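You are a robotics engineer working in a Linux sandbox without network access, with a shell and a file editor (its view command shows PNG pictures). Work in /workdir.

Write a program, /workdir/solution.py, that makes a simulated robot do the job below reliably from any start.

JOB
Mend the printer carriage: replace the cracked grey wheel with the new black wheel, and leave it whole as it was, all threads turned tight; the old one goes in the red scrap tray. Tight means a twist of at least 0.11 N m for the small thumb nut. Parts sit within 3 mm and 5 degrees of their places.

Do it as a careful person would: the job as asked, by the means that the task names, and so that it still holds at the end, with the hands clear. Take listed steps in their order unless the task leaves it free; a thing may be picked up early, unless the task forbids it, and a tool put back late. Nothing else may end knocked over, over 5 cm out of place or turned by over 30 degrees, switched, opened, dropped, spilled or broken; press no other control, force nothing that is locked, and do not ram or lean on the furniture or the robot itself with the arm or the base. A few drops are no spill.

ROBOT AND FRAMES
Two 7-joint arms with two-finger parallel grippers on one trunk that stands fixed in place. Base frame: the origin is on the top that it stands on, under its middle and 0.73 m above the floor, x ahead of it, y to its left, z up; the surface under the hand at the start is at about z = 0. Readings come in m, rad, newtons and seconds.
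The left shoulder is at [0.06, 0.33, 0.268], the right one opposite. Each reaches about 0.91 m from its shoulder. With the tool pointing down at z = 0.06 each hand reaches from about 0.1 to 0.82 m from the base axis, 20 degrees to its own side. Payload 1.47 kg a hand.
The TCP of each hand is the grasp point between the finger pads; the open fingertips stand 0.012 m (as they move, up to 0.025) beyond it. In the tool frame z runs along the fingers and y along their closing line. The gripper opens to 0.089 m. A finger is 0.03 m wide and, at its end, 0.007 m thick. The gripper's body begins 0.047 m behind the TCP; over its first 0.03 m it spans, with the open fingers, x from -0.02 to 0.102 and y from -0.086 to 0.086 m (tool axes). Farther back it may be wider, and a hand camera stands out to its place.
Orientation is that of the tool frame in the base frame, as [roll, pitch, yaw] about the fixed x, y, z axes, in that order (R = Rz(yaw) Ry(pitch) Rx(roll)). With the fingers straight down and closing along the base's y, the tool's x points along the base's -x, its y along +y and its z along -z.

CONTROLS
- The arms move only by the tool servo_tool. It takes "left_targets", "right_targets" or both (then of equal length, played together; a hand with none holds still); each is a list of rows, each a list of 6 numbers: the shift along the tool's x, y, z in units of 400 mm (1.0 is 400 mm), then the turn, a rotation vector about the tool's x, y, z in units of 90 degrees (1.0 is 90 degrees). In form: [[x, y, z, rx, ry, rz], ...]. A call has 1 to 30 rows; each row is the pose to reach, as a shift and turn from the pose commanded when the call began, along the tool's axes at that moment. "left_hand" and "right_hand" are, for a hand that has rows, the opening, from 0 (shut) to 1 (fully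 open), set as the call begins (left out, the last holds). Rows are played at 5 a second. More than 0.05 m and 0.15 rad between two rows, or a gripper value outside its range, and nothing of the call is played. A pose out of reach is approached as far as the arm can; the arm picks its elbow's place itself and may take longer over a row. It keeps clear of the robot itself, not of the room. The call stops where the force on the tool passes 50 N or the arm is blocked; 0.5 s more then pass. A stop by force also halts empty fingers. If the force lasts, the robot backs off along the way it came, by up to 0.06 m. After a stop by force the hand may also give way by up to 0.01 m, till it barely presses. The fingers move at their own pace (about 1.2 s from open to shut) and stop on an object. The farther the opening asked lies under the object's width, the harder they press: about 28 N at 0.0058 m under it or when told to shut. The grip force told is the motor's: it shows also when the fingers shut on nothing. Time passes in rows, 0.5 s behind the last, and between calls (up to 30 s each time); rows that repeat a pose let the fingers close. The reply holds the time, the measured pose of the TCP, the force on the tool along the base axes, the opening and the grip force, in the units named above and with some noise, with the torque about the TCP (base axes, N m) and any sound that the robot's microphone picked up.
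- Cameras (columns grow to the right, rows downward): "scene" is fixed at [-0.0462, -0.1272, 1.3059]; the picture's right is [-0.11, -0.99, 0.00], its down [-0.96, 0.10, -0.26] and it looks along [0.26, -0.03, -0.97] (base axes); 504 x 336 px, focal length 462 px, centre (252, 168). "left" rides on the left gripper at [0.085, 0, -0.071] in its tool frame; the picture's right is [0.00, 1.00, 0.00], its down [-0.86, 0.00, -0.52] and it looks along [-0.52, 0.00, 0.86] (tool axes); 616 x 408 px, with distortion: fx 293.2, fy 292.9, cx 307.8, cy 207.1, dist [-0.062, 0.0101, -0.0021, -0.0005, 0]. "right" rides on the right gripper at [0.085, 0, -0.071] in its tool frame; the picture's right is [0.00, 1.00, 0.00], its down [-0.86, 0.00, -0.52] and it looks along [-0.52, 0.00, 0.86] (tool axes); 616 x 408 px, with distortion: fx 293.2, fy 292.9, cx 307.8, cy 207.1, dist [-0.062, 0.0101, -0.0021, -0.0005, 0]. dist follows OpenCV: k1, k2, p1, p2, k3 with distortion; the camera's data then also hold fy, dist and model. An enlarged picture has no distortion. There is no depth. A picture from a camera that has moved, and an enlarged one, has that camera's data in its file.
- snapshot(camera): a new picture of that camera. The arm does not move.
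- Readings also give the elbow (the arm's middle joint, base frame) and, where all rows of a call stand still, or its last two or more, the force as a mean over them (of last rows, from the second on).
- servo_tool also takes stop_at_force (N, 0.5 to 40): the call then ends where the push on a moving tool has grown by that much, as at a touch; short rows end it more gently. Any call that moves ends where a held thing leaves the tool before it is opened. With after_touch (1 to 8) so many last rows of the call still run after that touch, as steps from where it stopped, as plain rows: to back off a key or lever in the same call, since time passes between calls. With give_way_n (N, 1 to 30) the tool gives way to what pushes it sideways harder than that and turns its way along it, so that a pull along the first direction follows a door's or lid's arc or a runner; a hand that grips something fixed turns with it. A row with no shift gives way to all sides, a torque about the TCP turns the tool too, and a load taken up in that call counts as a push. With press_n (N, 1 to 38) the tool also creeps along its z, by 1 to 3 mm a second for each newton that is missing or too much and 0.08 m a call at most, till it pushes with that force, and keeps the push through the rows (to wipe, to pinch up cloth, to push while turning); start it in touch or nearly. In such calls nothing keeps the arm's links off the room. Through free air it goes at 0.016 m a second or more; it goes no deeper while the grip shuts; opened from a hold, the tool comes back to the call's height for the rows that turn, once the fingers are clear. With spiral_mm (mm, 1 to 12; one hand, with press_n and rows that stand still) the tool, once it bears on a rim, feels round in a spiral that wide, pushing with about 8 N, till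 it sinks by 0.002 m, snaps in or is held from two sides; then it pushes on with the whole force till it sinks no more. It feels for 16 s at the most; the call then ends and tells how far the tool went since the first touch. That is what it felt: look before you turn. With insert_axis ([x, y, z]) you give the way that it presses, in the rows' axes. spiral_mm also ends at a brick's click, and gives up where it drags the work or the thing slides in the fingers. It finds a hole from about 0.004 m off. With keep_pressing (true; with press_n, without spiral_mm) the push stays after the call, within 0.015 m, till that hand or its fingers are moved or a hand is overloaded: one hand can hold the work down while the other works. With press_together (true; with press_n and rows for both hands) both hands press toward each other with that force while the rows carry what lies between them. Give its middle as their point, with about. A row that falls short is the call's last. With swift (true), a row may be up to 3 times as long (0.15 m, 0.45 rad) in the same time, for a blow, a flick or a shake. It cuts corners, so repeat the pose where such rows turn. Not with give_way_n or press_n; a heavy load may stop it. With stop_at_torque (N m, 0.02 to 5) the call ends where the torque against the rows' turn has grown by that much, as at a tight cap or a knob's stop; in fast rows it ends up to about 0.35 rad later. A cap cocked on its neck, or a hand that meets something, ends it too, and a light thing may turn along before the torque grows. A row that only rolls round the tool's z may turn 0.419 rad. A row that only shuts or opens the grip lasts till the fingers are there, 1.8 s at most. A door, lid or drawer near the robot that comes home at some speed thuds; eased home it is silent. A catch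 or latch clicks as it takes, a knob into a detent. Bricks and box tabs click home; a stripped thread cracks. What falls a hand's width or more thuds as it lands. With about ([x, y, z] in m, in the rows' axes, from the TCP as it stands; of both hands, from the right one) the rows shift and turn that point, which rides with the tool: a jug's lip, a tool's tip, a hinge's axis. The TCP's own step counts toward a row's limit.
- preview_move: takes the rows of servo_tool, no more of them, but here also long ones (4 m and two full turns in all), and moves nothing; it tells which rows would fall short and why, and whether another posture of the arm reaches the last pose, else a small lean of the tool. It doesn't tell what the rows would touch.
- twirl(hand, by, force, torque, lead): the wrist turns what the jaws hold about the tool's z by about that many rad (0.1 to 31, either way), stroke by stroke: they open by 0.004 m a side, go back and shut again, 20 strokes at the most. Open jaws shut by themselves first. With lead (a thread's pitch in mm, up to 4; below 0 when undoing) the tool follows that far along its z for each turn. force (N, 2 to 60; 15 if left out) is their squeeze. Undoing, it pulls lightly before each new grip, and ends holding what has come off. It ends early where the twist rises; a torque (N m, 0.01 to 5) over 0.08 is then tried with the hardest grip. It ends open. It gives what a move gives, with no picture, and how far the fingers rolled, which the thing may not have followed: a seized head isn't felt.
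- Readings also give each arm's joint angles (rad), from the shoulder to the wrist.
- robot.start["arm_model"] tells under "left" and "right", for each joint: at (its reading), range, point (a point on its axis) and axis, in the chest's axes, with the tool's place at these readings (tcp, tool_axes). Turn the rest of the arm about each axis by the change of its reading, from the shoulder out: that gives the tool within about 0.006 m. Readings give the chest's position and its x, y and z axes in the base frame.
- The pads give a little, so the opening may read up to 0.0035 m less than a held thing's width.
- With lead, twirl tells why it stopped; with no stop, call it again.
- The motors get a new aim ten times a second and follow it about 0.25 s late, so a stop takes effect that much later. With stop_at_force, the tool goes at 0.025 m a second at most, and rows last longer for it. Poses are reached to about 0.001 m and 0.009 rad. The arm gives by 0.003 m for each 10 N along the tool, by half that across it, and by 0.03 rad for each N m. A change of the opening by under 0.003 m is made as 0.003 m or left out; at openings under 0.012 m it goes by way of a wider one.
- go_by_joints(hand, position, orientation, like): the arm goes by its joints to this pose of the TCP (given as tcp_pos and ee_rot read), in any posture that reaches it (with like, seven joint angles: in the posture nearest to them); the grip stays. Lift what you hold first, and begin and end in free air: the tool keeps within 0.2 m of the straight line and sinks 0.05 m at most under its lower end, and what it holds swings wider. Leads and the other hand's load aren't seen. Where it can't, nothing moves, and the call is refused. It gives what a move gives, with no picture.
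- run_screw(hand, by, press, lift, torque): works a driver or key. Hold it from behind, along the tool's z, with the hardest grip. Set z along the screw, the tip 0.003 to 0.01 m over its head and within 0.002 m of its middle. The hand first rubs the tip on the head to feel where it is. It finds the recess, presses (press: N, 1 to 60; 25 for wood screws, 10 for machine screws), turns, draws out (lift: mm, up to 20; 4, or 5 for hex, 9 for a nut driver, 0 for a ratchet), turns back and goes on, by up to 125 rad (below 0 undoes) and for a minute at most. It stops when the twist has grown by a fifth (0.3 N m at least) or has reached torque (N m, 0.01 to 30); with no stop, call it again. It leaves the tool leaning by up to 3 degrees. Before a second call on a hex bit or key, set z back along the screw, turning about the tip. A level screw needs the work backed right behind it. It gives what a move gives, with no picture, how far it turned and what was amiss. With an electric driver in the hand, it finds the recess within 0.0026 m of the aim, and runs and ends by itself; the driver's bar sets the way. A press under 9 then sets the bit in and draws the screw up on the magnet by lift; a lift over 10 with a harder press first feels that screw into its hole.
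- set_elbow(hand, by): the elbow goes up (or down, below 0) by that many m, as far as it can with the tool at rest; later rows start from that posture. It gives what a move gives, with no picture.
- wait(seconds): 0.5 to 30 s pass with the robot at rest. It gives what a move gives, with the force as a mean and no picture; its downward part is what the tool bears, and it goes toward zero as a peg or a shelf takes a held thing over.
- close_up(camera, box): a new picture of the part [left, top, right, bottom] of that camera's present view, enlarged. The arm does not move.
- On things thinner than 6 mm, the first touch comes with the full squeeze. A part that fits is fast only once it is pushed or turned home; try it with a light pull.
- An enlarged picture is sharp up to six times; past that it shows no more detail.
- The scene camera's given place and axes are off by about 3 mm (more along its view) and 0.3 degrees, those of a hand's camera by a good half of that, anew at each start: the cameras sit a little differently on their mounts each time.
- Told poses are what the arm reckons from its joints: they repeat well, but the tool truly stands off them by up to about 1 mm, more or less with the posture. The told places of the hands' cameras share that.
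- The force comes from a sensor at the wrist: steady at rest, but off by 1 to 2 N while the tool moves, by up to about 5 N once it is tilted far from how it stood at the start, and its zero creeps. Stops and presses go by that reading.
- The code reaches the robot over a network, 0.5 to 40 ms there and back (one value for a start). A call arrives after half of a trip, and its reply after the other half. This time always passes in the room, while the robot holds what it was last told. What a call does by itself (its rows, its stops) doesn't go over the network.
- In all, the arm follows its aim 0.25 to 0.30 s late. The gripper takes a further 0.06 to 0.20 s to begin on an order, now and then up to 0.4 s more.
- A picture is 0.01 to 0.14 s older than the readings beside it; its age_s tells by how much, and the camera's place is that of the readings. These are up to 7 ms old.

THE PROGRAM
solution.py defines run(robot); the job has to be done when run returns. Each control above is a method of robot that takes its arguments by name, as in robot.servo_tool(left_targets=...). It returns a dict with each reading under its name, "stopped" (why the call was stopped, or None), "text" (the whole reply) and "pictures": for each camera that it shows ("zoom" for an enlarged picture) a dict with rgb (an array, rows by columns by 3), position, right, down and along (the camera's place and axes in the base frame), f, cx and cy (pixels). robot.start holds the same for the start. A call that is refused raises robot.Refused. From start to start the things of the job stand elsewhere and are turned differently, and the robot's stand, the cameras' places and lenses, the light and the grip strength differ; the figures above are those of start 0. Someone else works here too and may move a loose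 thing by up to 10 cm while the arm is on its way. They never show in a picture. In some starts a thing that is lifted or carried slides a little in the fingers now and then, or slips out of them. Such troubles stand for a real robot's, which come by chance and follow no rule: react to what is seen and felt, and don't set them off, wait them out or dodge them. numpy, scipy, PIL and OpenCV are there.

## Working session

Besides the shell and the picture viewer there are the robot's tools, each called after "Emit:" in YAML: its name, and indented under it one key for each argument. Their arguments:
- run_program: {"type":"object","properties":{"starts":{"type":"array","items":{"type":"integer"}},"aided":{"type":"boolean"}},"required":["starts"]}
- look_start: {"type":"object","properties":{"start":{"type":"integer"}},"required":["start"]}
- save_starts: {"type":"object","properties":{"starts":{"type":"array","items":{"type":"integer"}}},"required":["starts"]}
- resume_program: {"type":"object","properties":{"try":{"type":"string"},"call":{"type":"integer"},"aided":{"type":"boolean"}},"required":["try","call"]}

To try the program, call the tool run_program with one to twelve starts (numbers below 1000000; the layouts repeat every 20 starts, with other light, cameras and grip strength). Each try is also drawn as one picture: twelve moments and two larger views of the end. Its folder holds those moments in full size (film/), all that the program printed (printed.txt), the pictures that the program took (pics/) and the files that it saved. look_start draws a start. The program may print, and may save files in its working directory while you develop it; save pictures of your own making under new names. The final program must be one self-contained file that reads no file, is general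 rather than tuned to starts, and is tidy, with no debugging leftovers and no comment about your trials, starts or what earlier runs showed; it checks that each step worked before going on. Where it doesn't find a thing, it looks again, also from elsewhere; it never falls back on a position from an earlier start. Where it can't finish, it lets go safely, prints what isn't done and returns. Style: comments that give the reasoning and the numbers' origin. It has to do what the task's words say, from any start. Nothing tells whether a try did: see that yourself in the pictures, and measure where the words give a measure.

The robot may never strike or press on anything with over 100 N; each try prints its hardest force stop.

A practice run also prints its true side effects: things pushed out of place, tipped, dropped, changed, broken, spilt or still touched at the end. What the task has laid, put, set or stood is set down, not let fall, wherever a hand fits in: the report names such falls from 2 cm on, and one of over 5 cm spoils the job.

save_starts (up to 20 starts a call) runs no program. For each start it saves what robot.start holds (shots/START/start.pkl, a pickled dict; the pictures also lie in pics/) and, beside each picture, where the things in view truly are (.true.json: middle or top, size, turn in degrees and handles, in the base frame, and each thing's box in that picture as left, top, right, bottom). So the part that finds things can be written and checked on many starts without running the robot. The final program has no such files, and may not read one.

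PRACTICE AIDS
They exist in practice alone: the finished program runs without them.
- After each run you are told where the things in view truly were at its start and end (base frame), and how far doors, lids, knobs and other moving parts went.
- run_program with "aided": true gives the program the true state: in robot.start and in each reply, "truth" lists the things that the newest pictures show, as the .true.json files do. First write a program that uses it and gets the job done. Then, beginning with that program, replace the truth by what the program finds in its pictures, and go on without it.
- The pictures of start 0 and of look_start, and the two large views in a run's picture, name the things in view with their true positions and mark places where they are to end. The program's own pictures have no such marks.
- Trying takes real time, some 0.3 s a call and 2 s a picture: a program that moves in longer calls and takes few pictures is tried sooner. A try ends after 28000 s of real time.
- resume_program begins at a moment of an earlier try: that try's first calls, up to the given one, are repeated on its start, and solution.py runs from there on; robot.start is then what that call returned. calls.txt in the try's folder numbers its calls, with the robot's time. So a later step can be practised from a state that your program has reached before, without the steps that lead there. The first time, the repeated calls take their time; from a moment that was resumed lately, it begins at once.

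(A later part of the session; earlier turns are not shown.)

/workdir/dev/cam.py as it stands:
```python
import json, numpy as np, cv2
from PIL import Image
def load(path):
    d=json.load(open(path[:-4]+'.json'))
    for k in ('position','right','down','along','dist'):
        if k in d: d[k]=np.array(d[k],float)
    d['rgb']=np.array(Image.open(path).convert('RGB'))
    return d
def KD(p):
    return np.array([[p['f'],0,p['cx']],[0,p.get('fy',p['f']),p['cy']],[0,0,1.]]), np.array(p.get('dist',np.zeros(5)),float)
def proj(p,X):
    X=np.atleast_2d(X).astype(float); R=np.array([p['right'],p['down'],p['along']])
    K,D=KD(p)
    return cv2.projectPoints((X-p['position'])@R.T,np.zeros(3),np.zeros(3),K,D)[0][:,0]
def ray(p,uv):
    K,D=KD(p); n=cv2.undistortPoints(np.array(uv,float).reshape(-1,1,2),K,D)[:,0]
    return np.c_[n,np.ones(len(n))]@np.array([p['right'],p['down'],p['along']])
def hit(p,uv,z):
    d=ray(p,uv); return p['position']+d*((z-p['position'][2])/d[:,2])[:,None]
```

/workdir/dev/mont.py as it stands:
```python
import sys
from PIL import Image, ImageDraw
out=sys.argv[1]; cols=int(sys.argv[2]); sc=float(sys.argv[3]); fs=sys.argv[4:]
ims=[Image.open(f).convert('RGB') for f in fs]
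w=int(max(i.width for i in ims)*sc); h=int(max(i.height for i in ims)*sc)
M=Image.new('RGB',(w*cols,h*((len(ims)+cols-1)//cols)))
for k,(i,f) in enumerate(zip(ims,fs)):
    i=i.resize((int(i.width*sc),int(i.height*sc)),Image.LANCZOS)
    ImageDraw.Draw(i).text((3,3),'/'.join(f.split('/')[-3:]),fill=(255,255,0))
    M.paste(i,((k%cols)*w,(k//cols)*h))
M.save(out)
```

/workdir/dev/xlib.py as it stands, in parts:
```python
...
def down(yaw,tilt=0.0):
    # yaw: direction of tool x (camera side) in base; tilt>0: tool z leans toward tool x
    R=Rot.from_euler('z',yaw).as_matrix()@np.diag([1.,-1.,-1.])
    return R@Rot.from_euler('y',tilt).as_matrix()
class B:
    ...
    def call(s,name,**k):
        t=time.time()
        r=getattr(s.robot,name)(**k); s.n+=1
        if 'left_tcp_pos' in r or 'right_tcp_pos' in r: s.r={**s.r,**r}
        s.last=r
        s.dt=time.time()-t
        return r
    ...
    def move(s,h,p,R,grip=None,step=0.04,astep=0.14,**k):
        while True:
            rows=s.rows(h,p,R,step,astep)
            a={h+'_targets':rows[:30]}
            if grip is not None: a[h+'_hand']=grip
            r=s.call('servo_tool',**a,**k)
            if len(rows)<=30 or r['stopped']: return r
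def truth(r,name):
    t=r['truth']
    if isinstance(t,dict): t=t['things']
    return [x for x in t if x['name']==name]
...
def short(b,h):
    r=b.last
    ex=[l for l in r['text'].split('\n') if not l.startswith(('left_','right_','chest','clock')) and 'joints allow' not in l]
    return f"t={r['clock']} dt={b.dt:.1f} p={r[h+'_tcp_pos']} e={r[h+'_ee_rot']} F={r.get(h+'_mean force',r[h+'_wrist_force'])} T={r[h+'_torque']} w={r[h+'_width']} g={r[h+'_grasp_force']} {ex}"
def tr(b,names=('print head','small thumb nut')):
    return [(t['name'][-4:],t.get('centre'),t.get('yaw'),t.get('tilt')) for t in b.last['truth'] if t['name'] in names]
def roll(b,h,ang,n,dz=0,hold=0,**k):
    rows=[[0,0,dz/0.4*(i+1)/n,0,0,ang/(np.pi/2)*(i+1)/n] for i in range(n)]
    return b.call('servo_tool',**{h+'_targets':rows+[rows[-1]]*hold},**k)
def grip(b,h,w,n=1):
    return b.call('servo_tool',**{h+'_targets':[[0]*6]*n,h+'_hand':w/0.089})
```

Emit:
resume_program:
  try: "004_start0"
  call: 16
  aided: true

```text
start 0: the program ran to its end; ended at 65 s after 23 calls; force stops 0; side effects: pc nut0 is still touched; picture: runs/005_start0/film.png
truly, at the start (base frame, m): print head middle [0.306, -0.086, 0.044], turned -32.0 degrees; black wheel middle [0.097, 0.053, 0.005], turned -124.0 degrees; black wheel middle [0.3, -0.044, 0.059], turned -32.0 degrees; black wheel middle [0.347, -0.073, 0.059], turned -32.0 degrees; back plate middle [0.312, -0.077, 0.07], turned -32.0 degrees; small thumb nut middle [0.3, -0.095, 0.084], turned -32.0 degrees; small thumb nut middle [0.3, -0.044, 0.084], turned -32.0 degrees; small thumb nut middle [0.347, -0.073, 0.084], turned -32.0 degrees; cracked grey wheel middle [0.3, -0.095, 0.059], turned -32.0 degrees; red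 scrap tray top [0.302, -0.234, 0.004], turned 37.0 degrees; leaflet middle [0.562, -0.246, 0.133], turned -100.0 degrees; brown flat box left lid wing middle [0.506, -0.598, 0.002], turned to 0.0 degrees (shut 90.0, open 0.0); brown flat box left back ear middle [0.395, -0.588, 0.002], turned to 0.0 degrees (shut 90.0, open 0.0); resin pawn middle [0.37, 0.27, 0.022], turned 180.0 degrees; resin bishop middle [0.445, 0.27, 0.028], turned 180.0 degrees; corner post middle [0.305, 0.295, 0.035], turned -90.0 degrees
truly, at the end (base frame, m): print head middle [0.305, -0.104, 0.044], turned -129.0 degrees; black wheel middle [0.097, 0.053, 0.005], turned -124.0 degrees; black wheel middle [0.348, -0.103, 0.059], turned -130.0 degrees; back plate middle [0.313, -0.111, 0.07], turned -130.0 degrees; small thumb nut middle [0.296, -0.097, 0.084], turned -127.0 degrees; small thumb nut middle [0.347, -0.103, 0.084], turned -129.0 degrees; small thumb nut middle [0.312, -0.146, 0.084], turned -129.0 degrees; cracked grey wheel middle [0.297, -0.097, 0.059], turned -130.0 degrees; red scrap tray top [0.302, -0.234, 0.004], turned 37.0 degrees; red scrap tray middle [0.302, -0.234, 0.012], turned 37.0 degrees; leaflet middle [0.562, -0.246, 0.133], turned -100.0 degrees; brown flat box left lid wing middle [0.506, -0.598, 0.002], turned to 0.0 degrees (shut 90.0, open 0.0); brown flat box left back ear middle [0.395, -0.588, 0.002], turned to 0.0 degrees (shut 90.0, open 0.0); resin pawn middle [0.37, 0.27, 0.022], turned 180.0 degrees; corner post middle [0.305, 0.295, 0.035], turned -90.0 degrees; corner post middle [0.24, 0.295, 0.035], turned -90.0 degrees
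truly, parts that move: brown flat box left lid wing turns from 90 (shut) to 0 (open) degrees: 0 at the start, 0 to 0 on the way, 0 at the end; brown flat box left back ear turns from 90 (shut) to 0 (open) degrees: 0 at the start, 0 to 0 on the way, 0 at the end
'head', [0.304, -0.088, 0.044], -42.0, 0), (' nut', [0.297, -0.096, 0.084], -40.0, 0)]
t=44.0 dt=2.6 p=[0.2968, -0.0961, 0.1023] e=[3.14, 0.007, 1.065] F=[-0.27, 0.18, -1.05] T=[-0.03, -0.02, -0.01] w=0.0277 g=0.1 [] [('head', [0.304, -0.087, 0.044], -42.0, 0), (' nut', [0.297, -0.096, 0.084], -40.0, 0)]
t=47.3 dt=2.2 p=[0.2969, -0.0964, 0.1026] e=[-3.136, 0.007, 1.738] F=[-0.3, 0.1, -0.4] T=[-0.01, -0.05, -0.01] w=0.0277 g=0.0 [] [('head', [0.304, -0.087, 0.044], -42.0, 0), (' nut', [0.297, -0.096, 0.084], -40.0, 0)]
t=49.4 dt=13.5 p=[0.2968, -0.0962, 0.1015] e=[-3.136, 0.007, 1.749] F=[-0.4, 0.04, -0.35] T=[-0.04, -0.05, -0.01] w=0.0217 g=17.9 [] [('head', [0.304, -0.087, 0.044], -42.0, 0), (' nut', [0.296, -0.096, 0.084], -40.0, 0)]
t=51.3 dt=31.2 p=[0.2968, -0.0964, 0.1021] e=[-3.14, -0.007, -1.735] F=[-0.5, 0.7, -0.4] T=[-0.02, -0.08, -0.02] w=0.0217 g=17.2 [] [('head', [0.286, -0.102, 0.044], 116.0, 0), (' nut', [0.296, -0.098, 0.084], 118.0, 0)]
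t=53.4 dt=30.3 p=[0.2965, -0.0966, 0.1023] e=[3.14, 0.003, 1.066] F=[-0.9, -0.3, -1.0] T=[0.08, -0.16, -0.01] w=0.0217 g=17.9 [] [('head', [0.307, -0.095, 0.044], -85.0, 1), (' nut', [0.296, -0.096, 0.084], -82.0, 1)]
t=55.6 dt=3.5 p=[0.2969, -0.0964, 0.1027] e=[3.14, 0.003, 1.066] F=[-0.43, 0.2, -0.75] T=[0.0, -0.05, -0.01] w=0.0277 g=0.0 [] [('head', [0.307, -0.096, 0.044], -85.0, 0), (' nut', [0.296, -0.097, 0.084], -82.0, 0)]
t=58.9 dt=2.4 p=[0.2967, -0.0963, 0.1027] e=[-3.138, 0.009, 1.742] F=[-0.4, -0.1, -0.4] T=[0.02, -0.07, -0.01] w=0.0277 g=0.0 [] [('head', [0.307, -0.096, 0.044], -85.0, 0), (' nut', [0.296, -0.097, 0.084], -82.0, 0)]
t=60.2 dt=5.5 p=[0.2966, -0.0963, 0.1028] e=[-3.14, 0.009, 1.749] F=[-0.31, 0.32, -0.4] T=[-0.04, -0.03, 0.0] w=0.022 g=17.7 [] [('head', [0.307, -0.096, 0.044], -85.0, 0), (' nut', [0.296, -0.097, 0.084], -82.0, 0)]
t=62.9 dt=38.9 p=[0.297, -0.0961, 0.1026] e=[-3.14, -0.007, -1.739] F=[-0.7, 0.6, -0.8] T=[0.0, 0.01, -0.01] w=0.0217 g=17.0 [] [('head', [0.286, -0.093, 0.044], 71.0, 0), (' nut', [0.297, -0.096, 0.084], 73.0, 0)]
t=64.9 dt=28.2 p=[0.297, -0.0965, 0.1029] e=[3.138, 0.007, 1.068] F=[-0.4, 0.3, -1.5] T=[0.03, 0.04, 0.01] w=0.0217 g=17.0 [] [('head', [0.305, -0.104, 0.044], -129.0, 0), (' nut', [0.296, -0.097, 0.084], -127.0, 0)]
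x [(' head', [0.305, -0.104, 0.044], -129.0, 0), ('plate', [0.313, -0.111, 0.07], -130.0, 0), ('b nut', [0.296, -0.097, 0.084], -127.0, 0), ('b nut', [0.347, -0.103, 0.084], -129.0, 0), ('b nut', [0.312, -0.146, 0.084], -129.0, 0)]
```

```bash
cd /workdir; d=$(ls -d runs/* | tail -1); echo $d; cat $d/printed.txt
```

```text
runs/005_start0
t=22.7 dt=16.0 p=[0.3015, -0.1004, 0.1008] e=[-3.141, 0.003, -3.02] F=[1.1, 0.8, 23.7] T=[0.47, 0.25, -0.32] w=0.022 g=24.2 [] [('head', [0.289, -0.094, 0.044], 53.0, 0), (' nut', [0.298, -0.101, 0.084], 55.0, 0)]
t=23.4 dt=6.3 p=[0.3011, -0.099, 0.101] e=[-3.14, 0.003, -3.009] F=[1.9, -3.6, 11.1] T=[0.29, 0.12, -0.01] w=0.022 g=23.7 [] [('head', [0.289, -0.093, 0.044], 53.0, 0), (' nut', [0.298, -0.1, 0.084], 56.0, 0)]
t=25.2 dt=11.2 p=[0.3011, -0.0982, 0.1009] e=[3.136, 0.002, -3.011] F=[-0.1, -0.13, -0.08] T=[0.03, -0.01, 0.01] w=0.0296 g=0.0 [] [('head', [0.289, -0.092, 0.044], 53.0, 0), (' nut', [0.298, -0.099, 0.084], 56.0, 0)]
t=27.9 dt=12.9 p=[0.2977, -0.096, 0.1008] e=[-3.135, 0.007, 1.745] F=[-0.2, 0.4, 0.7] T=[-0.01, -0.03, -0.01] w=0.0296 g=0.0 [] [('head', [0.29, -0.09, 0.044], 53.0, 0), (' nut', [0.299, -0.097, 0.084], 55.0, 0)]
t=29.3 dt=11.5 p=[0.2975, -0.0965, 0.1013] e=[-3.141, 0.009, 1.749] F=[0.7, -0.01, 1.99] T=[0.03, 0.03, -0.01] w=0.022 g=17.8 [] [('head', [0.288, -0.091, 0.044], 52.0, 0), (' nut', [0.297, -0.097, 0.084], 54.0, 0)]
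t=31.2 dt=31.6 p=[0.297, -0.0959, 0.1011] e=[-3.14, -0.007, -1.737] F=[0.1, 0.7, 0.8] T=[-0.02, -0.1, -0.05] w=0.0217 g=17.4 [] [('head', [0.302, -0.106, 0.044], -153.0, 0), (' nut', [0.297, -0.096, 0.084], -150.0, 0)]
t=33.1 dt=28.4 p=[0.2969, -0.0959, 0.1013] e=[3.14, 0.004, 1.063] F=[0.8, -0.1, -0.1] T=[0.02, -0.02, -0.01] w=0.0217 g=16.6 [] [('head', [0.296, -0.085, 0.044], 5.0, 0), (' nut', [0.297, -0.096, 0.084], 7.0, 0)]
t=34.4 dt=7.3 p=[0.2969, -0.0959, 0.1012] e=[3.14, 0.004, 1.061] F=[0.06, -0.05, -0.29] T=[0.01, -0.03, -0.01] w=0.0277 g=0.0 [] [('head', [0.296, -0.085, 0.044], 5.0, 0), (' nut', [0.297, -0.096, 0.084], 7.0, 0)]
t=37.8 dt=10.5 p=[0.2966, -0.0964, 0.1014] e=[3.141, 0.012, 1.745] F=[-0.2, 0.2, -0.1] T=[-0.03, -0.03, 0.0] w=0.0277 g=0.0 [] [('head', [0.296, -0.085, 0.044], 5.0, 0), (' nut', [0.297, -0.096, 0.084], 7.0, 0)]
t=38.7 dt=3.4 p=[0.2967, -0.0964, 0.1014] e=[3.141, 0.012, 1.745] F=[-0.07, 0.1, -0.39] T=[-0.03, -0.02, 0.0] w=0.022 g=17.8 [] [('head', [0.295, -0.085, 0.044], 4.0, 0), (' nut', [0.296, -0.096, 0.084], 6.0, 0)]
t=40.6 dt=28.8 p=[0.2968, -0.0959, 0.1012] e=[-3.141, -0.008, -1.737] F=[-0.5, -0.4, 0.2] T=[-0.04, -0.01, -0.01] w=0.0217 g=17.7 [] [('head', [0.292, -0.107, 0.044], 160.0, 0), (' nut', [0.296, -0.097, 0.084], 162.0, 0)]
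t=42.5 dt=29.2 p=[0.2967, -0.0959, 0.1013] e=[3.14, 0.007, 1.063] F=[-0.2, 0.2, -0.6] T=[-0.05, 0.0, 0.0] w=0.0217 g=17.4 [] [('head', [0.304, -0.088, 0.044], -42.0, 0), (' nut', [0.297, -0.096, 0.084], -40.0, 0)]
t=44.0 dt=2.6 p=[0.2968, -0.0961, 0.1023] e=[3.14, 0.007, 1.065] F=[-0.27, 0.18, -1.05] T=[-0.03, -0.02, -0.01] w=0.0277 g=0.1 [] [('head', [0.304, -0.087, 0.044], -42.0, 0), (' nut', [0.297, -0.096, 0.084], -40.0, 0)]
t=47.3 dt=2.2 p=[0.2969, -0.0964, 0.1026] e=[-3.136, 0.007, 1.738] F=[-0.3, 0.1, -0.4] T=[-0.01, -0.05, -0.01] w=0.0277 g=0.0 [] [('head', [0.304, -0.087, 0.044], -42.0, 0), (' nut', [0.297, -0.096, 0.084], -40.0, 0)]
t=49.4 dt=13.5 p=[0.2968, -0.0962, 0.1015] e=[-3.136, 0.007, 1.749] F=[-0.4, 0.04, -0.35] T=[-0.04, -0.05, -0.01] w=0.0217 g=17.9 [] [('head', [0.304, -0.087, 0.044], -42.0, 0), (' nut', [0.296, -0.096, 0.084], -40.0, 0)]
t=51.3 dt=31.2 p=[0.2968, -0.0964, 0.1021] e=[-3.14, -0.007, -1.735] F=[-0.5, 0.7, -0.4] T=[-0.02, -0.08, -0.02] w=0.0217 g=17.2 [] [('head', [0.286, -0.102, 0.044], 116.0, 0), (' nut', [0.296, -0.098, 0.084], 118.0, 0)]
t=53.4 dt=30.3 p=[0.2965, -0.0966, 0.1023] e=[3.14, 0.003, 1.066] F=[-0.9, -0.3, -1.0] T=[0.08, -0.16, -0.01] w=0.0217 g=17.9 [] [('head', [0.307, -0.095, 0.044], -85.0, 1), (' nut', [0.296, -0.096, 0.084], -82.0, 1)]
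t=55.6 dt=3.5 p=[0.2969, -0.0964, 0.1027] e=[3.14, 0.003, 1.066] F=[-0.43, 0.2, -0.75] T=[0.0, -0.05, -0.01] w=0.0277 g=0.0 [] [('head', [0.307, -0.096, 0.044], -85.0, 0), (' nut', [0.296, -0.097, 0.084], -82.0, 0)]
t=58.9 dt=2.4 p=[0.2967, -0.0963, 0.1027] e=[-3.138, 0.009, 1.742] F=[-0.4, -0.1, -0.4] T=[0.02, -0.07, -0.01] w=0.0277 g=0.0 [] [('head', [0.307, -0.096, 0.044], -85.0, 0), (' nut', [0.296, -0.097, 0.084], -82.0, 0)]
t=60.2 dt=5.5 p=[0.2966, -0.0963, 0.1028] e=[-3.14, 0.009, 1.749] F=[-0.31, 0.32, -0.4] T=[-0.04, -0.03, 0.0] w=0.022 g=17.7 [] [('head', [0.307, -0.096, 0.044], -85.0, 0), (' nut', [0.296, -0.097, 0.084], -82.0, 0)]
t=62.9 dt=38.9 p=[0.297, -0.0961, 0.1026] e=[-3.14, -0.007, -1.739] F=[-0.7, 0.6, -0.8] T=[0.0, 0.01, -0.01] w=0.0217 g=17.0 [] [('head', [0.286, -0.093, 0.044], 71.0, 0), (' nut', [0.297, -0.096, 0.084], 73.0, 0)]
t=64.9 dt=28.2 p=[0.297, -0.0965, 0.1029] e=[3.138, 0.007, 1.068] F=[-0.4, 0.3, -1.5] T=[0.03, 0.04, 0.01] w=0.0217 g=17.0 [] [('head', [0.305, -0.104, 0.044], -129.0, 0), (' nut', [0.296, -0.097, 0.084], -127.0, 0)]
x [(' head', [0.305, -0.104, 0.044], -129.0, 0), ('plate', [0.313, -0.111, 0.07], -130.0, 0), ('b nut', [0.296, -0.097, 0.084], -127.0, 0), ('b nut', [0.347, -0.103, 0.084], -129.0, 0), ('b nut', [0.312, -0.146, 0.084], -129.0, 0)]
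```

```bash
cd /workdir; cat > dev/e5.py <<'EOF'
def run(robot):
    b=B(robot)
    # side views of the left hand from the scene camera
    b.move('left',[0.33,0.0,0.20],down(np.pi),grip=0.03/0.089)
    b.call('close_up',camera='scene',box=[70,20,280,160])
    b.move('left',[0.33,0.0,0.20],down(np.pi/2))
    b.call('close_up',camera='scene',box=[70,20,280,160])
    b.move('left',[0.33,0.0,0.20],down(np.pi/2),grip=0.9)
    b.call('close_up',camera='scene',box=[70,20,280,160])
    b.call('close_up',camera='scene',box=[290,130,504,336])
    b.call('close_up',camera='scene',box=[210,160,300,230])
EOF
cat dev/xlib.py dev/e5.py > solution.py
```

```text
(no output)
```

Emit:
run_program:
  starts: [10]
  aided: true

```text
start 10: the program ran to its end; ended at 6 s after 8 calls; force stops 0; side effects: none; picture: runs/006_start10/film.png
truly, at the start (base frame, m): print head middle [0.204, -0.25, 0.044], turned -171.0 degrees; black wheel middle [0.153, 0.046, 0.005], turned 164.0 degrees; black wheel middle [0.237, -0.278, 0.059], turned -171.0 degrees; black wheel middle [0.182, -0.286, 0.059], turned -171.0 degrees; back plate middle [0.206, -0.261, 0.07], turned -171.0 degrees; small thumb nut middle [0.203, -0.24, 0.084], turned -171.0 degrees; small thumb nut middle [0.237, -0.278, 0.084], turned -171.0 degrees; small thumb nut middle [0.182, -0.286, 0.084], turned -171.0 degrees; cracked grey wheel middle [0.203, -0.24, 0.059], turned -171.0 degrees; red scrap tray top [0.237, -0.093, 0.004], turned -67.0 degrees; leaflet middle [0.511, -0.258, 0.133], turned -102.0 degrees; red scrap tray middle [0.237, -0.093, 0.012], turned -67.0 degrees; brown flat box left back ear middle [0.345, -0.638, 0.002], turned to 0.0 degrees (shut 90.0, open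 0.0); brown flat box left side middle [0.233, -0.638, 0.002], turned to 0.0 degrees (shut 90.0, open 0.0); brown flat box left lid wing middle [0.456, -0.648, 0.002], turned to 0.0 degrees (shut 90.0, open 0.0); resin bishop middle [0.395, 0.22, 0.028], turned 180.0 degrees
truly, at the end (base frame, m): print head middle [0.204, -0.25, 0.044], turned -171.0 degrees; spacer middle [0.203, -0.24, 0.05], turned -171.0 degrees; black wheel middle [0.153, 0.046, 0.005], turned 164.0 degrees; spacer middle [0.237, -0.278, 0.05], turned -171.0 degrees; black wheel middle [0.237, -0.278, 0.059], turned -171.0 degrees; spacer middle [0.182, -0.286, 0.05], turned -171.0 degrees; black wheel middle [0.182, -0.286, 0.059], turned -171.0 degrees; back plate middle [0.206, -0.261, 0.07], turned -171.0 degrees; small thumb nut middle [0.203, -0.24, 0.084], turned -171.0 degrees; small thumb nut middle [0.237, -0.278, 0.084], turned -171.0 degrees; small thumb nut middle [0.182, -0.286, 0.084], turned -171.0 degrees; cracked grey wheel middle [0.203, -0.24, 0.059], turned -171.0 degrees; red scrap tray top [0.237, -0.093, 0.004], turned -67.0 degrees; red scrap tray middle [0.237, -0.093, 0.012], turned -67.0 degrees; resin pawn middle [0.32, 0.22, 0.022], turned 180.0 degrees; resin bishop middle [0.395, 0.22, 0.028], turned 180.0 degrees
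truly, parts that move: brown flat box left back ear turns from 90 (shut) to 0 (open) degrees: 0 at the start, 0 to 0 on the way, 0 at the end; brown flat box left side turns from 90 (shut) to 0 (open) degrees: 0 at the start, 0 to 0 on the way, 0 at the end; brown flat box left lid wing turns from 90 (shut) to 0 (open) degrees: 0 at the start, 0 to 0 on the way, 0 at the end
```

```bash
cd /workdir; d=$(ls -d runs/* | tail -1); echo $d; cat $d/printed.txt; ls $d/pics; python3 dev/mont.py pics/m.png 3 1.0 $d/pics/*zoom.png
```

```text
runs/006_start10
000_left.json
000_left.png
000_right.json
000_right.png
000_scene.json
000_scene.png
002_zoom.json
002_zoom.png
004_zoom.json
004_zoom.png
007_zoom.json
007_zoom.png
008_zoom.json
008_zoom.png
009_zoom.json
009_zoom.png
```

View /workdir/pics/m.png

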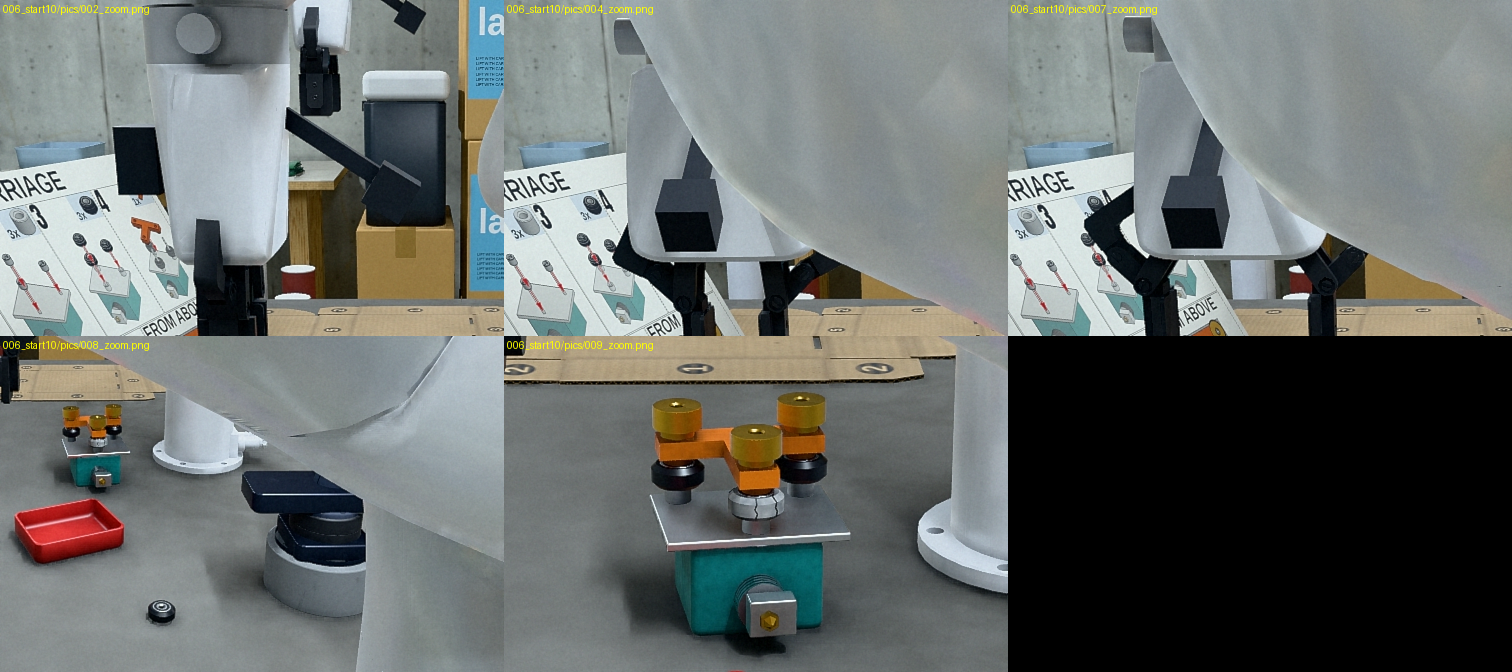

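```bash
cd /workdir; python3 - <<'EOF'
import sys; sys.path.insert(0,'dev')
from cam import *
np.set_printoptions(precision=4,suppress=True)
def hy(p,uv,y):
    d=ray(p,uv); return p['position']+d*((y-p['position'][1])/d[:,1])[:,None]
z=load('runs/006_start10/pics/002_zoom.png')
print('box',hy(z,[(113,126),(118,194),(160,194)],0.012)-[0.33,0,0.2])
print('body',hy(z,[(148,64),(288,64),(178,262),(272,262)],0.0)-[0.33,0,0.2])
print('cam',hy(z,[(390,160),(422,183),(396,221),(362,200),(288,108)],0.008)-[0.33,0,0.2])
z=load('runs/006_start10/pics/004_zoom.png')
print('knuckle',hy(z,[(613-504,258),(632-504,230),(665-504,310),(630-504,70),(626-504,180),(615-504,35)],0.0)-[0.33,0,0.2])
z=load('runs/006_start10/pics/008_zoom.png')
print('mast',hy(z,[(241,484-336),(241,505-336),(247,512-336)],0.025),hy(z,[(263,545-336),(263,585-336)],0.0))
z=load('runs/006_start10/pics/009_zoom.png')
a=np.radians(-171); Rc=np.array([[np.cos(a),-np.sin(a),0],[np.sin(a),np.cos(a),0],[0,0,1]])
o=hit(z,[(756-504,430-336)],0.091)[0]; o[2]=0
loc=lambda X:(X-o)@Rc
print('foot',loc(hit(z,[(693-504,636-336),(823-504,627-336),(675-504,585-336)],0.0)))
print('deck',loc(hit(z,[(667-504,544-336),(850-504,534-336),(650-504,495-336)],0.046)))
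p=load('runs/002_start0/pics/004_zoom.png')
a=np.radians(-32); Rc=np.array([[np.cos(a),-np.sin(a),0],[np.sin(a),np.cos(a),0],[0,0,1]])
o=np.array([0.301,-0.095,0])
for zz in (0.02,0.028): print('hotend',zz,loc(hit(p,[(168,109),(172,158),(198,108),(224,123),(198,172)],zz)))
for i in (0,1,6,7,11):
    p=load(f'shots/{i}/pics/000_scene.png')
    pts={0:[(184,252),(206,251)],1:[((1611-1008)/2,551/2),((1586-1008)/2,593/2)],6:[(385/2,(1285-672)/2),(445/2,(1278-672)/2)],7:[((1311-1008)/2,(1135-672)/2),((1345-1008)/2,(1172-672)/2)],11:[((1598-1008)/2,(1182-672)/2),((1569-1008)/2,(1222-672)/2)]}[i]
    print(i,hit(p,pts,0.12))
EOF
```

```text
box [[0.0613 0.012  0.1177]
 [0.0619 0.012  0.0816]
 [0.0392 0.012  0.0816]]
body [[ 0.0433  0.      0.1495]
 [-0.0317  0.      0.1495]
 [ 0.0352  0.      0.0418]
 [-0.018   0.      0.0417]]
cam [[-0.0861  0.008   0.0994]
 [-0.1034  0.008   0.0869]
 [-0.0889  0.008   0.0661]
 [-0.0704  0.008   0.0777]
 [-0.0318  0.008   0.1269]]
knuckle [[0.0741 0.     0.0441]
 [0.0619 0.     0.06  ]
 [0.0471 0.     0.0138]
 [0.0554 0.     0.1464]
 [0.0628 0.     0.0879]
 [0.0617 0.     0.1643]]
mast [[0.092  0.025  0.1165]
 [0.0907 0.025  0.0968]
 [0.0851 0.025  0.0901]] [[0.0615 0.     0.0444]
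 [0.0585 0.     0.0025]]
foot [[-0.0282 -0.0038  0.    ]
 [ 0.0293 -0.0037  0.    ]
 [-0.0281  0.0545  0.    ]]
deck [[-0.0399 -0.0107  0.046 ]
 [ 0.0388 -0.012   0.046 ]
 [-0.0396  0.0509  0.046 ]]
hotend 0.02 [[ 0.0003 -0.0387  0.02  ]
 [ 0.0145 -0.0303  0.02  ]
 [-0.0051 -0.0306  0.02  ]
 [-0.0052 -0.0211  0.02  ]
 [ 0.0143 -0.0206  0.02  ]]
hotend 0.028 [[-0.0025 -0.0385  0.028 ]
 [ 0.0112 -0.0304  0.028 ]
 [-0.0077 -0.0307  0.028 ]
 [-0.0078 -0.0216  0.028 ]
 [ 0.011  -0.0211  0.028 ]]
0 [[ 0.0721  0.0337  0.12  ]
 [ 0.0688 -0.022   0.12  ]]
1 [[ 0.0705 -0.0086  0.12  ]
 [ 0.0704  0.0359  0.12  ]]
6 [[ 0.0744  0.0243  0.12  ]
 [ 0.0715 -0.0268  0.12  ]]
7 [[ 0.0638  0.0138  0.12  ]
 [ 0.0634 -0.0377  0.12  ]]
11 [[ 0.0689 -0.0146  0.12  ]
 [ 0.0679  0.0339  0.12  ]]
```

```bash
cd /workdir; cat >> dev/xlib.py <<'EOF'
def eul(R): return [float(x) for x in Rot.from_matrix(R).as_euler('xyz')]
def hold_R(d,phi,top):
    return down(d+np.pi,np.pi/2-phi) if top else down(d,-(np.pi/2-phi))
def J(b,h): return b.r[h+'_joint angles']
EOF
cat > dev/e6.py <<'EOF'
def run(robot):
    b=B(robot)
    up=0.10
    c=np.array([0.28,-0.06,up])
    for top,phi,zt,w,dd in ((True,25,0.027,0.058,90),(False,35,0.05,0.08,95)):
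        d=np.radians(dd); u=np.array([np.cos(d),np.sin(d),0])
        R=hold_R(d,np.radians(phi),top)
        b.move('right',[0.3,-0.35,0.3],down(np.radians(-90)) if top else down(np.radians(-90))) if not top else None
        if top: b.call('go_by_joints',hand='right',position=[0.3,-0.35,0.33],orientation=eul(down(np.radians(-90)))); print(short(b,'right'),J(b,'right'))
        try: b.call('go_by_joints',hand='left',position=list(c+[0,0,zt+0.05]),orientation=eul(R))
        except robot.Refused as e: print(e); continue
        b.move('left',c+[0,0,zt],R,grip=w/0.089); print(short(b,'left'),J(b,'left'))
        Rw=down(d+np.pi)
        b.move('right',c-0.13*u+[0,0,0.103],Rw,grip=0.03/0.089); print(short(b,'right'),J(b,'right'))
        for D in (0.11,0.09,0.075,0.06,0.045,0.03,0.015):
            sh=Rw.T@((0.13-D)*u)/0.4
            for sg in (-1,):
                rows=[list(map(float,np.r_[sh,0,0,sg*k*10/90])) for k in range(0,28)]
                r=b.call('preview_move',right_targets=rows); print(top,D,sg,r['text'])
        b.call('snapshot',camera='scene')
EOF
cat dev/xlib.py dev/e6.py > solution.py
```

```text
(no output)
```

Emit:
run_program:
  starts: [0]
  aided: true

```text
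start 0: the program ran to its end; ended at 19 s after 24 calls; force stops 0; side effects: none; picture: runs/007_start0/film.png
truly, at the start (base frame, m): print head middle [0.306, -0.086, 0.044], turned -32.0 degrees; black wheel middle [0.097, 0.053, 0.005], turned -124.0 degrees; black wheel middle [0.3, -0.044, 0.059], turned -32.0 degrees; black wheel middle [0.347, -0.073, 0.059], turned -32.0 degrees; back plate middle [0.312, -0.077, 0.07], turned -32.0 degrees; small thumb nut middle [0.3, -0.095, 0.084], turned -32.0 degrees; small thumb nut middle [0.3, -0.044, 0.084], turned -32.0 degrees; small thumb nut middle [0.347, -0.073, 0.084], turned -32.0 degrees; cracked grey wheel middle [0.3, -0.095, 0.059], turned -32.0 degrees; red scrap tray top [0.302, -0.234, 0.004], turned 37.0 degrees; leaflet middle [0.562, -0.246, 0.133], turned -100.0 degrees; brown flat box left lid wing middle [0.506, -0.598, 0.002], turned to 0.0 degrees (shut 90.0, open 0.0); brown flat box left back ear middle [0.395, -0.588, 0.002], turned to 0.0 degrees (shut 90.0, open 0.0); resin pawn middle [0.37, 0.27, 0.022], turned 180.0 degrees; resin bishop middle [0.445, 0.27, 0.028], turned 180.0 degrees; corner post middle [0.305, 0.295, 0.035], turned -90.0 degrees
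truly, at the end (base frame, m): print head middle [0.306, -0.086, 0.044], turned -32.0 degrees; black wheel middle [0.097, 0.053, 0.005], turned -124.0 degrees; black wheel middle [0.3, -0.044, 0.059], turned -32.0 degrees; black wheel middle [0.347, -0.073, 0.059], turned -32.0 degrees; back plate middle [0.312, -0.077, 0.07], turned -32.0 degrees; small thumb nut middle [0.3, -0.095, 0.084], turned -32.0 degrees; small thumb nut middle [0.3, -0.044, 0.084], turned -32.0 degrees; small thumb nut middle [0.347, -0.073, 0.084], turned -32.0 degrees; cracked grey wheel middle [0.3, -0.095, 0.059], turned -32.0 degrees; red scrap tray top [0.302, -0.234, 0.004], turned 37.0 degrees; red scrap tray middle [0.302, -0.234, 0.012], turned 37.0 degrees; leaflet middle [0.562, -0.246, 0.133], turned -100.0 degrees; resin pawn middle [0.37, 0.27, 0.022], turned 180.0 degrees; corner post middle [0.305, 0.295, 0.035], turned -90.0 degrees; resin bishop middle [0.445, 0.27, 0.028], turned 180.0 degrees; corner post middle [0.305, 0.36, 0.035], turned 0.0 degrees
truly, parts that move: brown flat box left lid wing turns from 90 (shut) to 0 (open) degrees: 0 at the start, 0 to 0 on the way, 0 at the end; brown flat box left back ear turns from 90 (shut) to 0 (open) degrees: 0 at the start, 0 to 0 on the way, 0 at the end; brown flat box left side turns from 90 (shut) to 0 (open) degrees: 0 at the start, 0 to 0 on the way, 0 at the end
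t=2.1 dt=1.6 p=[0.2997, -0.3497, 0.33] e=[-3.138, 0.002, -1.566] F=[0.3, 0.2, 0.5] T=[-0.03, 0.03, 0.01] w=0.0889 g=0.0 [] [0.126, -0.836, -0.129, 2.414, -0.094, 1.557, 1.607]
t=6.1 dt=1.2 p=[0.2806, -0.0595, 0.1266] e=[3.142, -1.134, -1.569] F=[-1.4, 0.5, 0.0] T=[-0.03, -0.12, 0.21] w=0.0581 g=0.1 [] [0.394, -0.028, 0.412, 2.693, 2.129, 0.838, -2.693]
t=8.6 dt=1.5 p=[0.2801, -0.1908, 0.2041] e=[3.138, 0.0, -1.57] F=[0.2, 0.2, 0.3] T=[-0.02, 0.03, 0.0] w=0.0296 g=0.1 [] [0.288, -0.764, 0.244, 2.726, 0.183, 1.171, 1.965]
True 0.11 -1 every row is in reach
True 0.09 -1 every row is in reach
True 0.075 -1 every row is in reach
True 0.06 -1 every row is in reach
True 0.045 -1 every row is in reach
True 0.03 -1 every row is in reach
True 0.015 -1 every row is in reach
t=16.7 dt=0.8 p=[0.2812, -0.0604, 0.1491] e=[3.14, 0.96, 1.658] F=[-1.8, 0.9, -0.3] T=[-0.1, -0.18, 0.2] w=0.0802 g=0.1 [] [1.131, -0.152, -0.166, 2.642, 2.08, 0.461, 0.679]
t=19.0 dt=1.4 p=[0.2925, -0.19, 0.2032] e=[-3.142, 0.002, -1.489] F=[0.1, 0.1, 0.4] T=[-0.02, 0.02, 0.0] w=0.0296 g=0.1 [] [0.291, -0.714, 0.222, 2.707, 0.162, 1.141, 1.881]
False 0.11 -1 every row is in reach
False 0.09 -1 every row is in reach
False 0.075 -1 every row is in reach
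False 0.06 -1 every row is in reach
False 0.045 -1 every row is in reach
False 0.03 -1 every row is in reach
False 0.015 -1 every row is in reach
```

```bash
cd /workdir; d=$(ls -d runs/* | tail -1); echo $d; cat $d/printed.txt
```

```text
runs/007_start0
t=2.1 dt=1.6 p=[0.2997, -0.3497, 0.33] e=[-3.138, 0.002, -1.566] F=[0.3, 0.2, 0.5] T=[-0.03, 0.03, 0.01] w=0.0889 g=0.0 [] [0.126, -0.836, -0.129, 2.414, -0.094, 1.557, 1.607]
t=6.1 dt=1.2 p=[0.2806, -0.0595, 0.1266] e=[3.142, -1.134, -1.569] F=[-1.4, 0.5, 0.0] T=[-0.03, -0.12, 0.21] w=0.0581 g=0.1 [] [0.394, -0.028, 0.412, 2.693, 2.129, 0.838, -2.693]
t=8.6 dt=1.5 p=[0.2801, -0.1908, 0.2041] e=[3.138, 0.0, -1.57] F=[0.2, 0.2, 0.3] T=[-0.02, 0.03, 0.0] w=0.0296 g=0.1 [] [0.288, -0.764, 0.244, 2.726, 0.183, 1.171, 1.965]
True 0.11 -1 every row is in reach
True 0.09 -1 every row is in reach
True 0.075 -1 every row is in reach
True 0.06 -1 every row is in reach
True 0.045 -1 every row is in reach
True 0.03 -1 every row is in reach
True 0.015 -1 every row is in reach
t=16.7 dt=0.8 p=[0.2812, -0.0604, 0.1491] e=[3.14, 0.96, 1.658] F=[-1.8, 0.9, -0.3] T=[-0.1, -0.18, 0.2] w=0.0802 g=0.1 [] [1.131, -0.152, -0.166, 2.642, 2.08, 0.461, 0.679]
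t=19.0 dt=1.4 p=[0.2925, -0.19, 0.2032] e=[-3.142, 0.002, -1.489] F=[0.1, 0.1, 0.4] T=[-0.02, 0.02, 0.0] w=0.0296 g=0.1 [] [0.291, -0.714, 0.222, 2.707, 0.162, 1.141, 1.881]
False 0.11 -1 every row is in reach
False 0.09 -1 every row is in reach
False 0.075 -1 every row is in reach
False 0.06 -1 every row is in reach
False 0.045 -1 every row is in reach
False 0.03 -1 every row is in reach
False 0.015 -1 every row is in reach
```

```bash
cd /workdir; cat > dev/e7.py <<'EOF'
def run(robot):
    b=B(robot); W='right'; H='left'
    n=np.array([0.2997,-0.0953,0])
    b.move(H,[0.35,0.15,0.30],down(np.radians(180)))
    b.call('go_by_joints',hand=W,position=[0.3,-0.2,0.30],orientation=eul(down(np.radians(-60))),like=[0.5,-0.6,0,2.2,0,1.5,1.5])
    b.move(W,n+[0,0,0.15],down(np.radians(-70)),grip=0.036/0.089); print(short(b,W),J(b,W))
    b.move(W,n+[0,0,0.104],down(np.radians(-70))); print(short(b,W),J(b,W))
    grip(b,W,0.016); print(short(b,W),tr(b)[:2])
    roll(b,W,-np.radians(52),5); print(short(b,W),tr(b))
    grip(b,W,0.03)
    t=truth(b.last,'print head')[0]; d=np.radians(t['yaw']+90); u=np.array([np.cos(d),np.sin(d),0])
    n=np.array(truth(b.last,'small thumb nut')[0]['centre']); n[2]=0
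    phi=np.radians(25); R=hold_R(d,phi,True)
    p=n+0.056*u+[0,0,0.028]
    b.call('go_by_joints',hand=H,position=list(n+0.10*u+[0,0,0.16]),orientation=eul(R),like=[1.1,0.2,0,2.3,0,-0.5,0]); print(short(b,H),J(b,H))
    b.move(H,p-0.05*R[:,2],R); print(short(b,H),J(b,H))
    b.call('snapshot',camera=H)
    b.move(H,p,R,stop_at_force=5,step=0.005); print(short(b,H),J(b,H))
    grip(b,H,0.05); print(short(b,H),tr(b))
    b.call('snapshot',camera=H)
    b.call('snapshot',camera=W)
    print(short(b,W) if 0 else J(b,W))
    grip(b,W,0.016); print(short(b,W),tr(b)[:2])
    for i in range(5):
        roll(b,W,-0.1,1); print(short(b,W),tr(b)[:2])
    b.call('snapshot',camera='scene')
EOF
cat dev/xlib.py dev/e7.py > solution.py
```

```text
(no output)
```

Emit:
run_program:
  starts: [0]
  aided: true

```text
start 0: the program ran to its end; ended at 26 s after 21 calls; force stops 0; side effects: cm post0 tipped; cm post1 tipped; pc head is still touched; pc nut0 is still touched; picture: runs/008_start0/film.png
truly, at the start (base frame, m): print head middle [0.306, -0.086, 0.044], turned -32.0 degrees; black wheel middle [0.097, 0.053, 0.005], turned -124.0 degrees; black wheel middle [0.3, -0.044, 0.059], turned -32.0 degrees; black wheel middle [0.347, -0.073, 0.059], turned -32.0 degrees; back plate middle [0.312, -0.077, 0.07], turned -32.0 degrees; small thumb nut middle [0.3, -0.095, 0.084], turned -32.0 degrees; small thumb nut middle [0.3, -0.044, 0.084], turned -32.0 degrees; small thumb nut middle [0.347, -0.073, 0.084], turned -32.0 degrees; cracked grey wheel middle [0.3, -0.095, 0.059], turned -32.0 degrees; red scrap tray top [0.302, -0.234, 0.004], turned 37.0 degrees; leaflet middle [0.562, -0.246, 0.133], turned -100.0 degrees; brown flat box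 left lid wing middle [0.506, -0.598, 0.002], turned to 0.0 degrees (shut 90.0, open 0.0); brown flat box left back ear middle [0.395, -0.588, 0.002], turned to 0.0 degrees (shut 90.0, open 0.0); resin pawn middle [0.37, 0.27, 0.022], turned 180.0 degrees; resin bishop middle [0.445, 0.27, 0.028], turned 180.0 degrees; corner post middle [0.305, 0.295, 0.035], turned -90.0 degrees
truly, at the end (base frame, m): print head middle [0.298, -0.085, 0.044], turned 18.0 degrees; black wheel middle [0.097, 0.053, 0.005], turned -124.0 degrees; black wheel middle [0.261, -0.063, 0.059], turned 18.0 degrees; black wheel middle [0.314, -0.046, 0.059], turned 18.0 degrees; back plate middle [0.295, -0.075, 0.07], turned 18.0 degrees; small thumb nut middle [0.301, -0.095, 0.084], turned 22.0 degrees; small thumb nut middle [0.261, -0.063, 0.084], turned 18.0 degrees; small thumb nut middle [0.314, -0.046, 0.084], turned 18.0 degrees; cracked grey wheel middle [0.301, -0.095, 0.059], turned 18.0 degrees; red scrap tray top [0.302, -0.234, 0.004], turned 37.0 degrees; red scrap tray middle [0.302, -0.234, 0.012], turned 37.0 degrees; leaflet middle [0.562, -0.246, 0.133], turned -100.0 degrees; corner post middle [0.242, 0.316, 0.01], turned -180.0 degrees
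truly, parts that move: brown flat box left lid wing turns from 90 (shut) to 0 (open) degrees: 0 at the start, 0 to 0 on the way, 0 at the end; brown flat box left back ear turns from 90 (shut) to 0 (open) degrees: 0 at the start, 0 to 0 on the way, 0 at the end
, 0.084], -33.0, 0)]
t=9.6 dt=18.2 p=[0.3005, -0.0953, 0.1043] e=[-3.142, -0.002, -0.321] F=[0.5, 0.1, 0.4] T=[-0.05, -0.01, -0.07] w=0.0217 g=26.8 [] [('head', [0.297, -0.085, 0.044], 18.0, 0), (' nut', [0.301, -0.095, 0.084], 18.0, 0), (' nut', [0.261, -0.063, 0.084], 18.0, 0), (' nut', [0.314, -0.046, 0.084], 18.0, 0)]
t=15.3 dt=2.6 p=[0.2697, 0.0005, 0.1604] e=[3.135, -1.133, -1.248] F=[-2.5, 1.6, 0.2] T=[-0.08, -0.16, 0.24] w=0.0889 g=0.1 [] [0.738, 0.202, -0.129, 3.035, -0.63, -1.225, -0.035]
t=16.6 dt=1.0 p=[0.2701, 0.0008, 0.0485] e=[-3.133, -1.132, -1.265] F=[-2.4, 1.6, -0.2] T=[-0.15, -0.16, 0.21] w=0.0889 g=0.1 [] [0.744, 0.859, -0.037, 2.824, -0.494, -1.62, -0.248]
t=19.1 dt=1.7 p=[0.2835, -0.0418, 0.0282] e=[3.14, -1.14, -1.255] F=[-2.5, 1.7, -0.1] T=[-0.13, -0.16, 0.24] w=0.0889 g=0.1 [] [0.78, 0.911, 0.014, 2.676, -0.417, -1.538, -0.202]
t=20.2 dt=3.5 p=[0.2838, -0.0416, 0.0285] e=[3.14, -1.14, -1.255] F=[-2.6, 1.72, 0.26] T=[-0.12, -0.14, 0.19] w=0.0794 g=27.4 [] [('head', [0.298, -0.085, 0.044], 18.0, 0), (' nut', [0.301, -0.095, 0.084], 18.0, 0), (' nut', [0.261, -0.063, 0.084], 18.0, 0), (' nut', [0.314, -0.046, 0.084], 18.0, 0)]
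[0.489, -0.25, 0.295, 2.688, 0.11, 0.696, 1.011]
t=21.9 dt=10.4 p=[0.3005, -0.0952, 0.1042] e=[-3.142, -0.002, -0.32] F=[0.25, 0.18, 0.39] T=[-0.02, 0.02, 0.0] w=0.0217 g=21.4 [] [('head', [0.298, -0.085, 0.044], 18.0, 0), (' nut', [0.301, -0.095, 0.084], 18.0, 0)]
t=22.7 dt=4.5 p=[0.3003, -0.0952, 0.1042] e=[-3.14, -0.004, -0.222] F=[2.3, 0.0, 0.4] T=[-0.05, -0.02, -0.13] w=0.0217 g=21.3 [] [('head', [0.298, -0.085, 0.044], 18.0, 0), (' nut', [0.301, -0.095, 0.084], 18.0, 0)]
t=23.4 dt=4.8 p=[0.3001, -0.0952, 0.1042] e=[3.142, -0.002, -0.122] F=[0.4, -0.1, 0.6] T=[0.0, 0.03, -0.16] w=0.022 g=20.9 [] [('head', [0.298, -0.085, 0.044], 18.0, 0), (' nut', [0.301, -0.095, 0.084], 21.0, 0)]
t=24.1 dt=4.4 p=[0.3002, -0.0953, 0.1042] e=[3.142, -0.003, -0.021] F=[0.4, -0.3, 0.3] T=[0.03, 0.0, -0.13] w=0.022 g=21.5 [] [('head', [0.298, -0.085, 0.044], 18.0, 0), (' nut', [0.301, -0.095, 0.084], 21.0, 0)]
t=24.9 dt=3.6 p=[0.2997, -0.0954, 0.1043] e=[3.142, -0.002, 0.077] F=[-0.1, -0.3, 0.6] T=[-0.03, 0.03, -0.1] w=0.022 g=20.9 [] [('head', [0.298, -0.085, 0.044], 18.0, 0), (' nut', [0.301, -0.095, 0.084], 21.0, 0)]
t=25.6 dt=4.3 p=[0.3, -0.0955, 0.1043] e=[3.142, -0.004, 0.174] F=[0.0, 0.4, 0.6] T=[-0.03, 0.03, -0.18] w=0.0217 g=21.3 [] [('head', [0.298, -0.085, 0.044], 18.0, 0), (' nut', [0.301, -0.095, 0.084], 22.0, 0)]
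```

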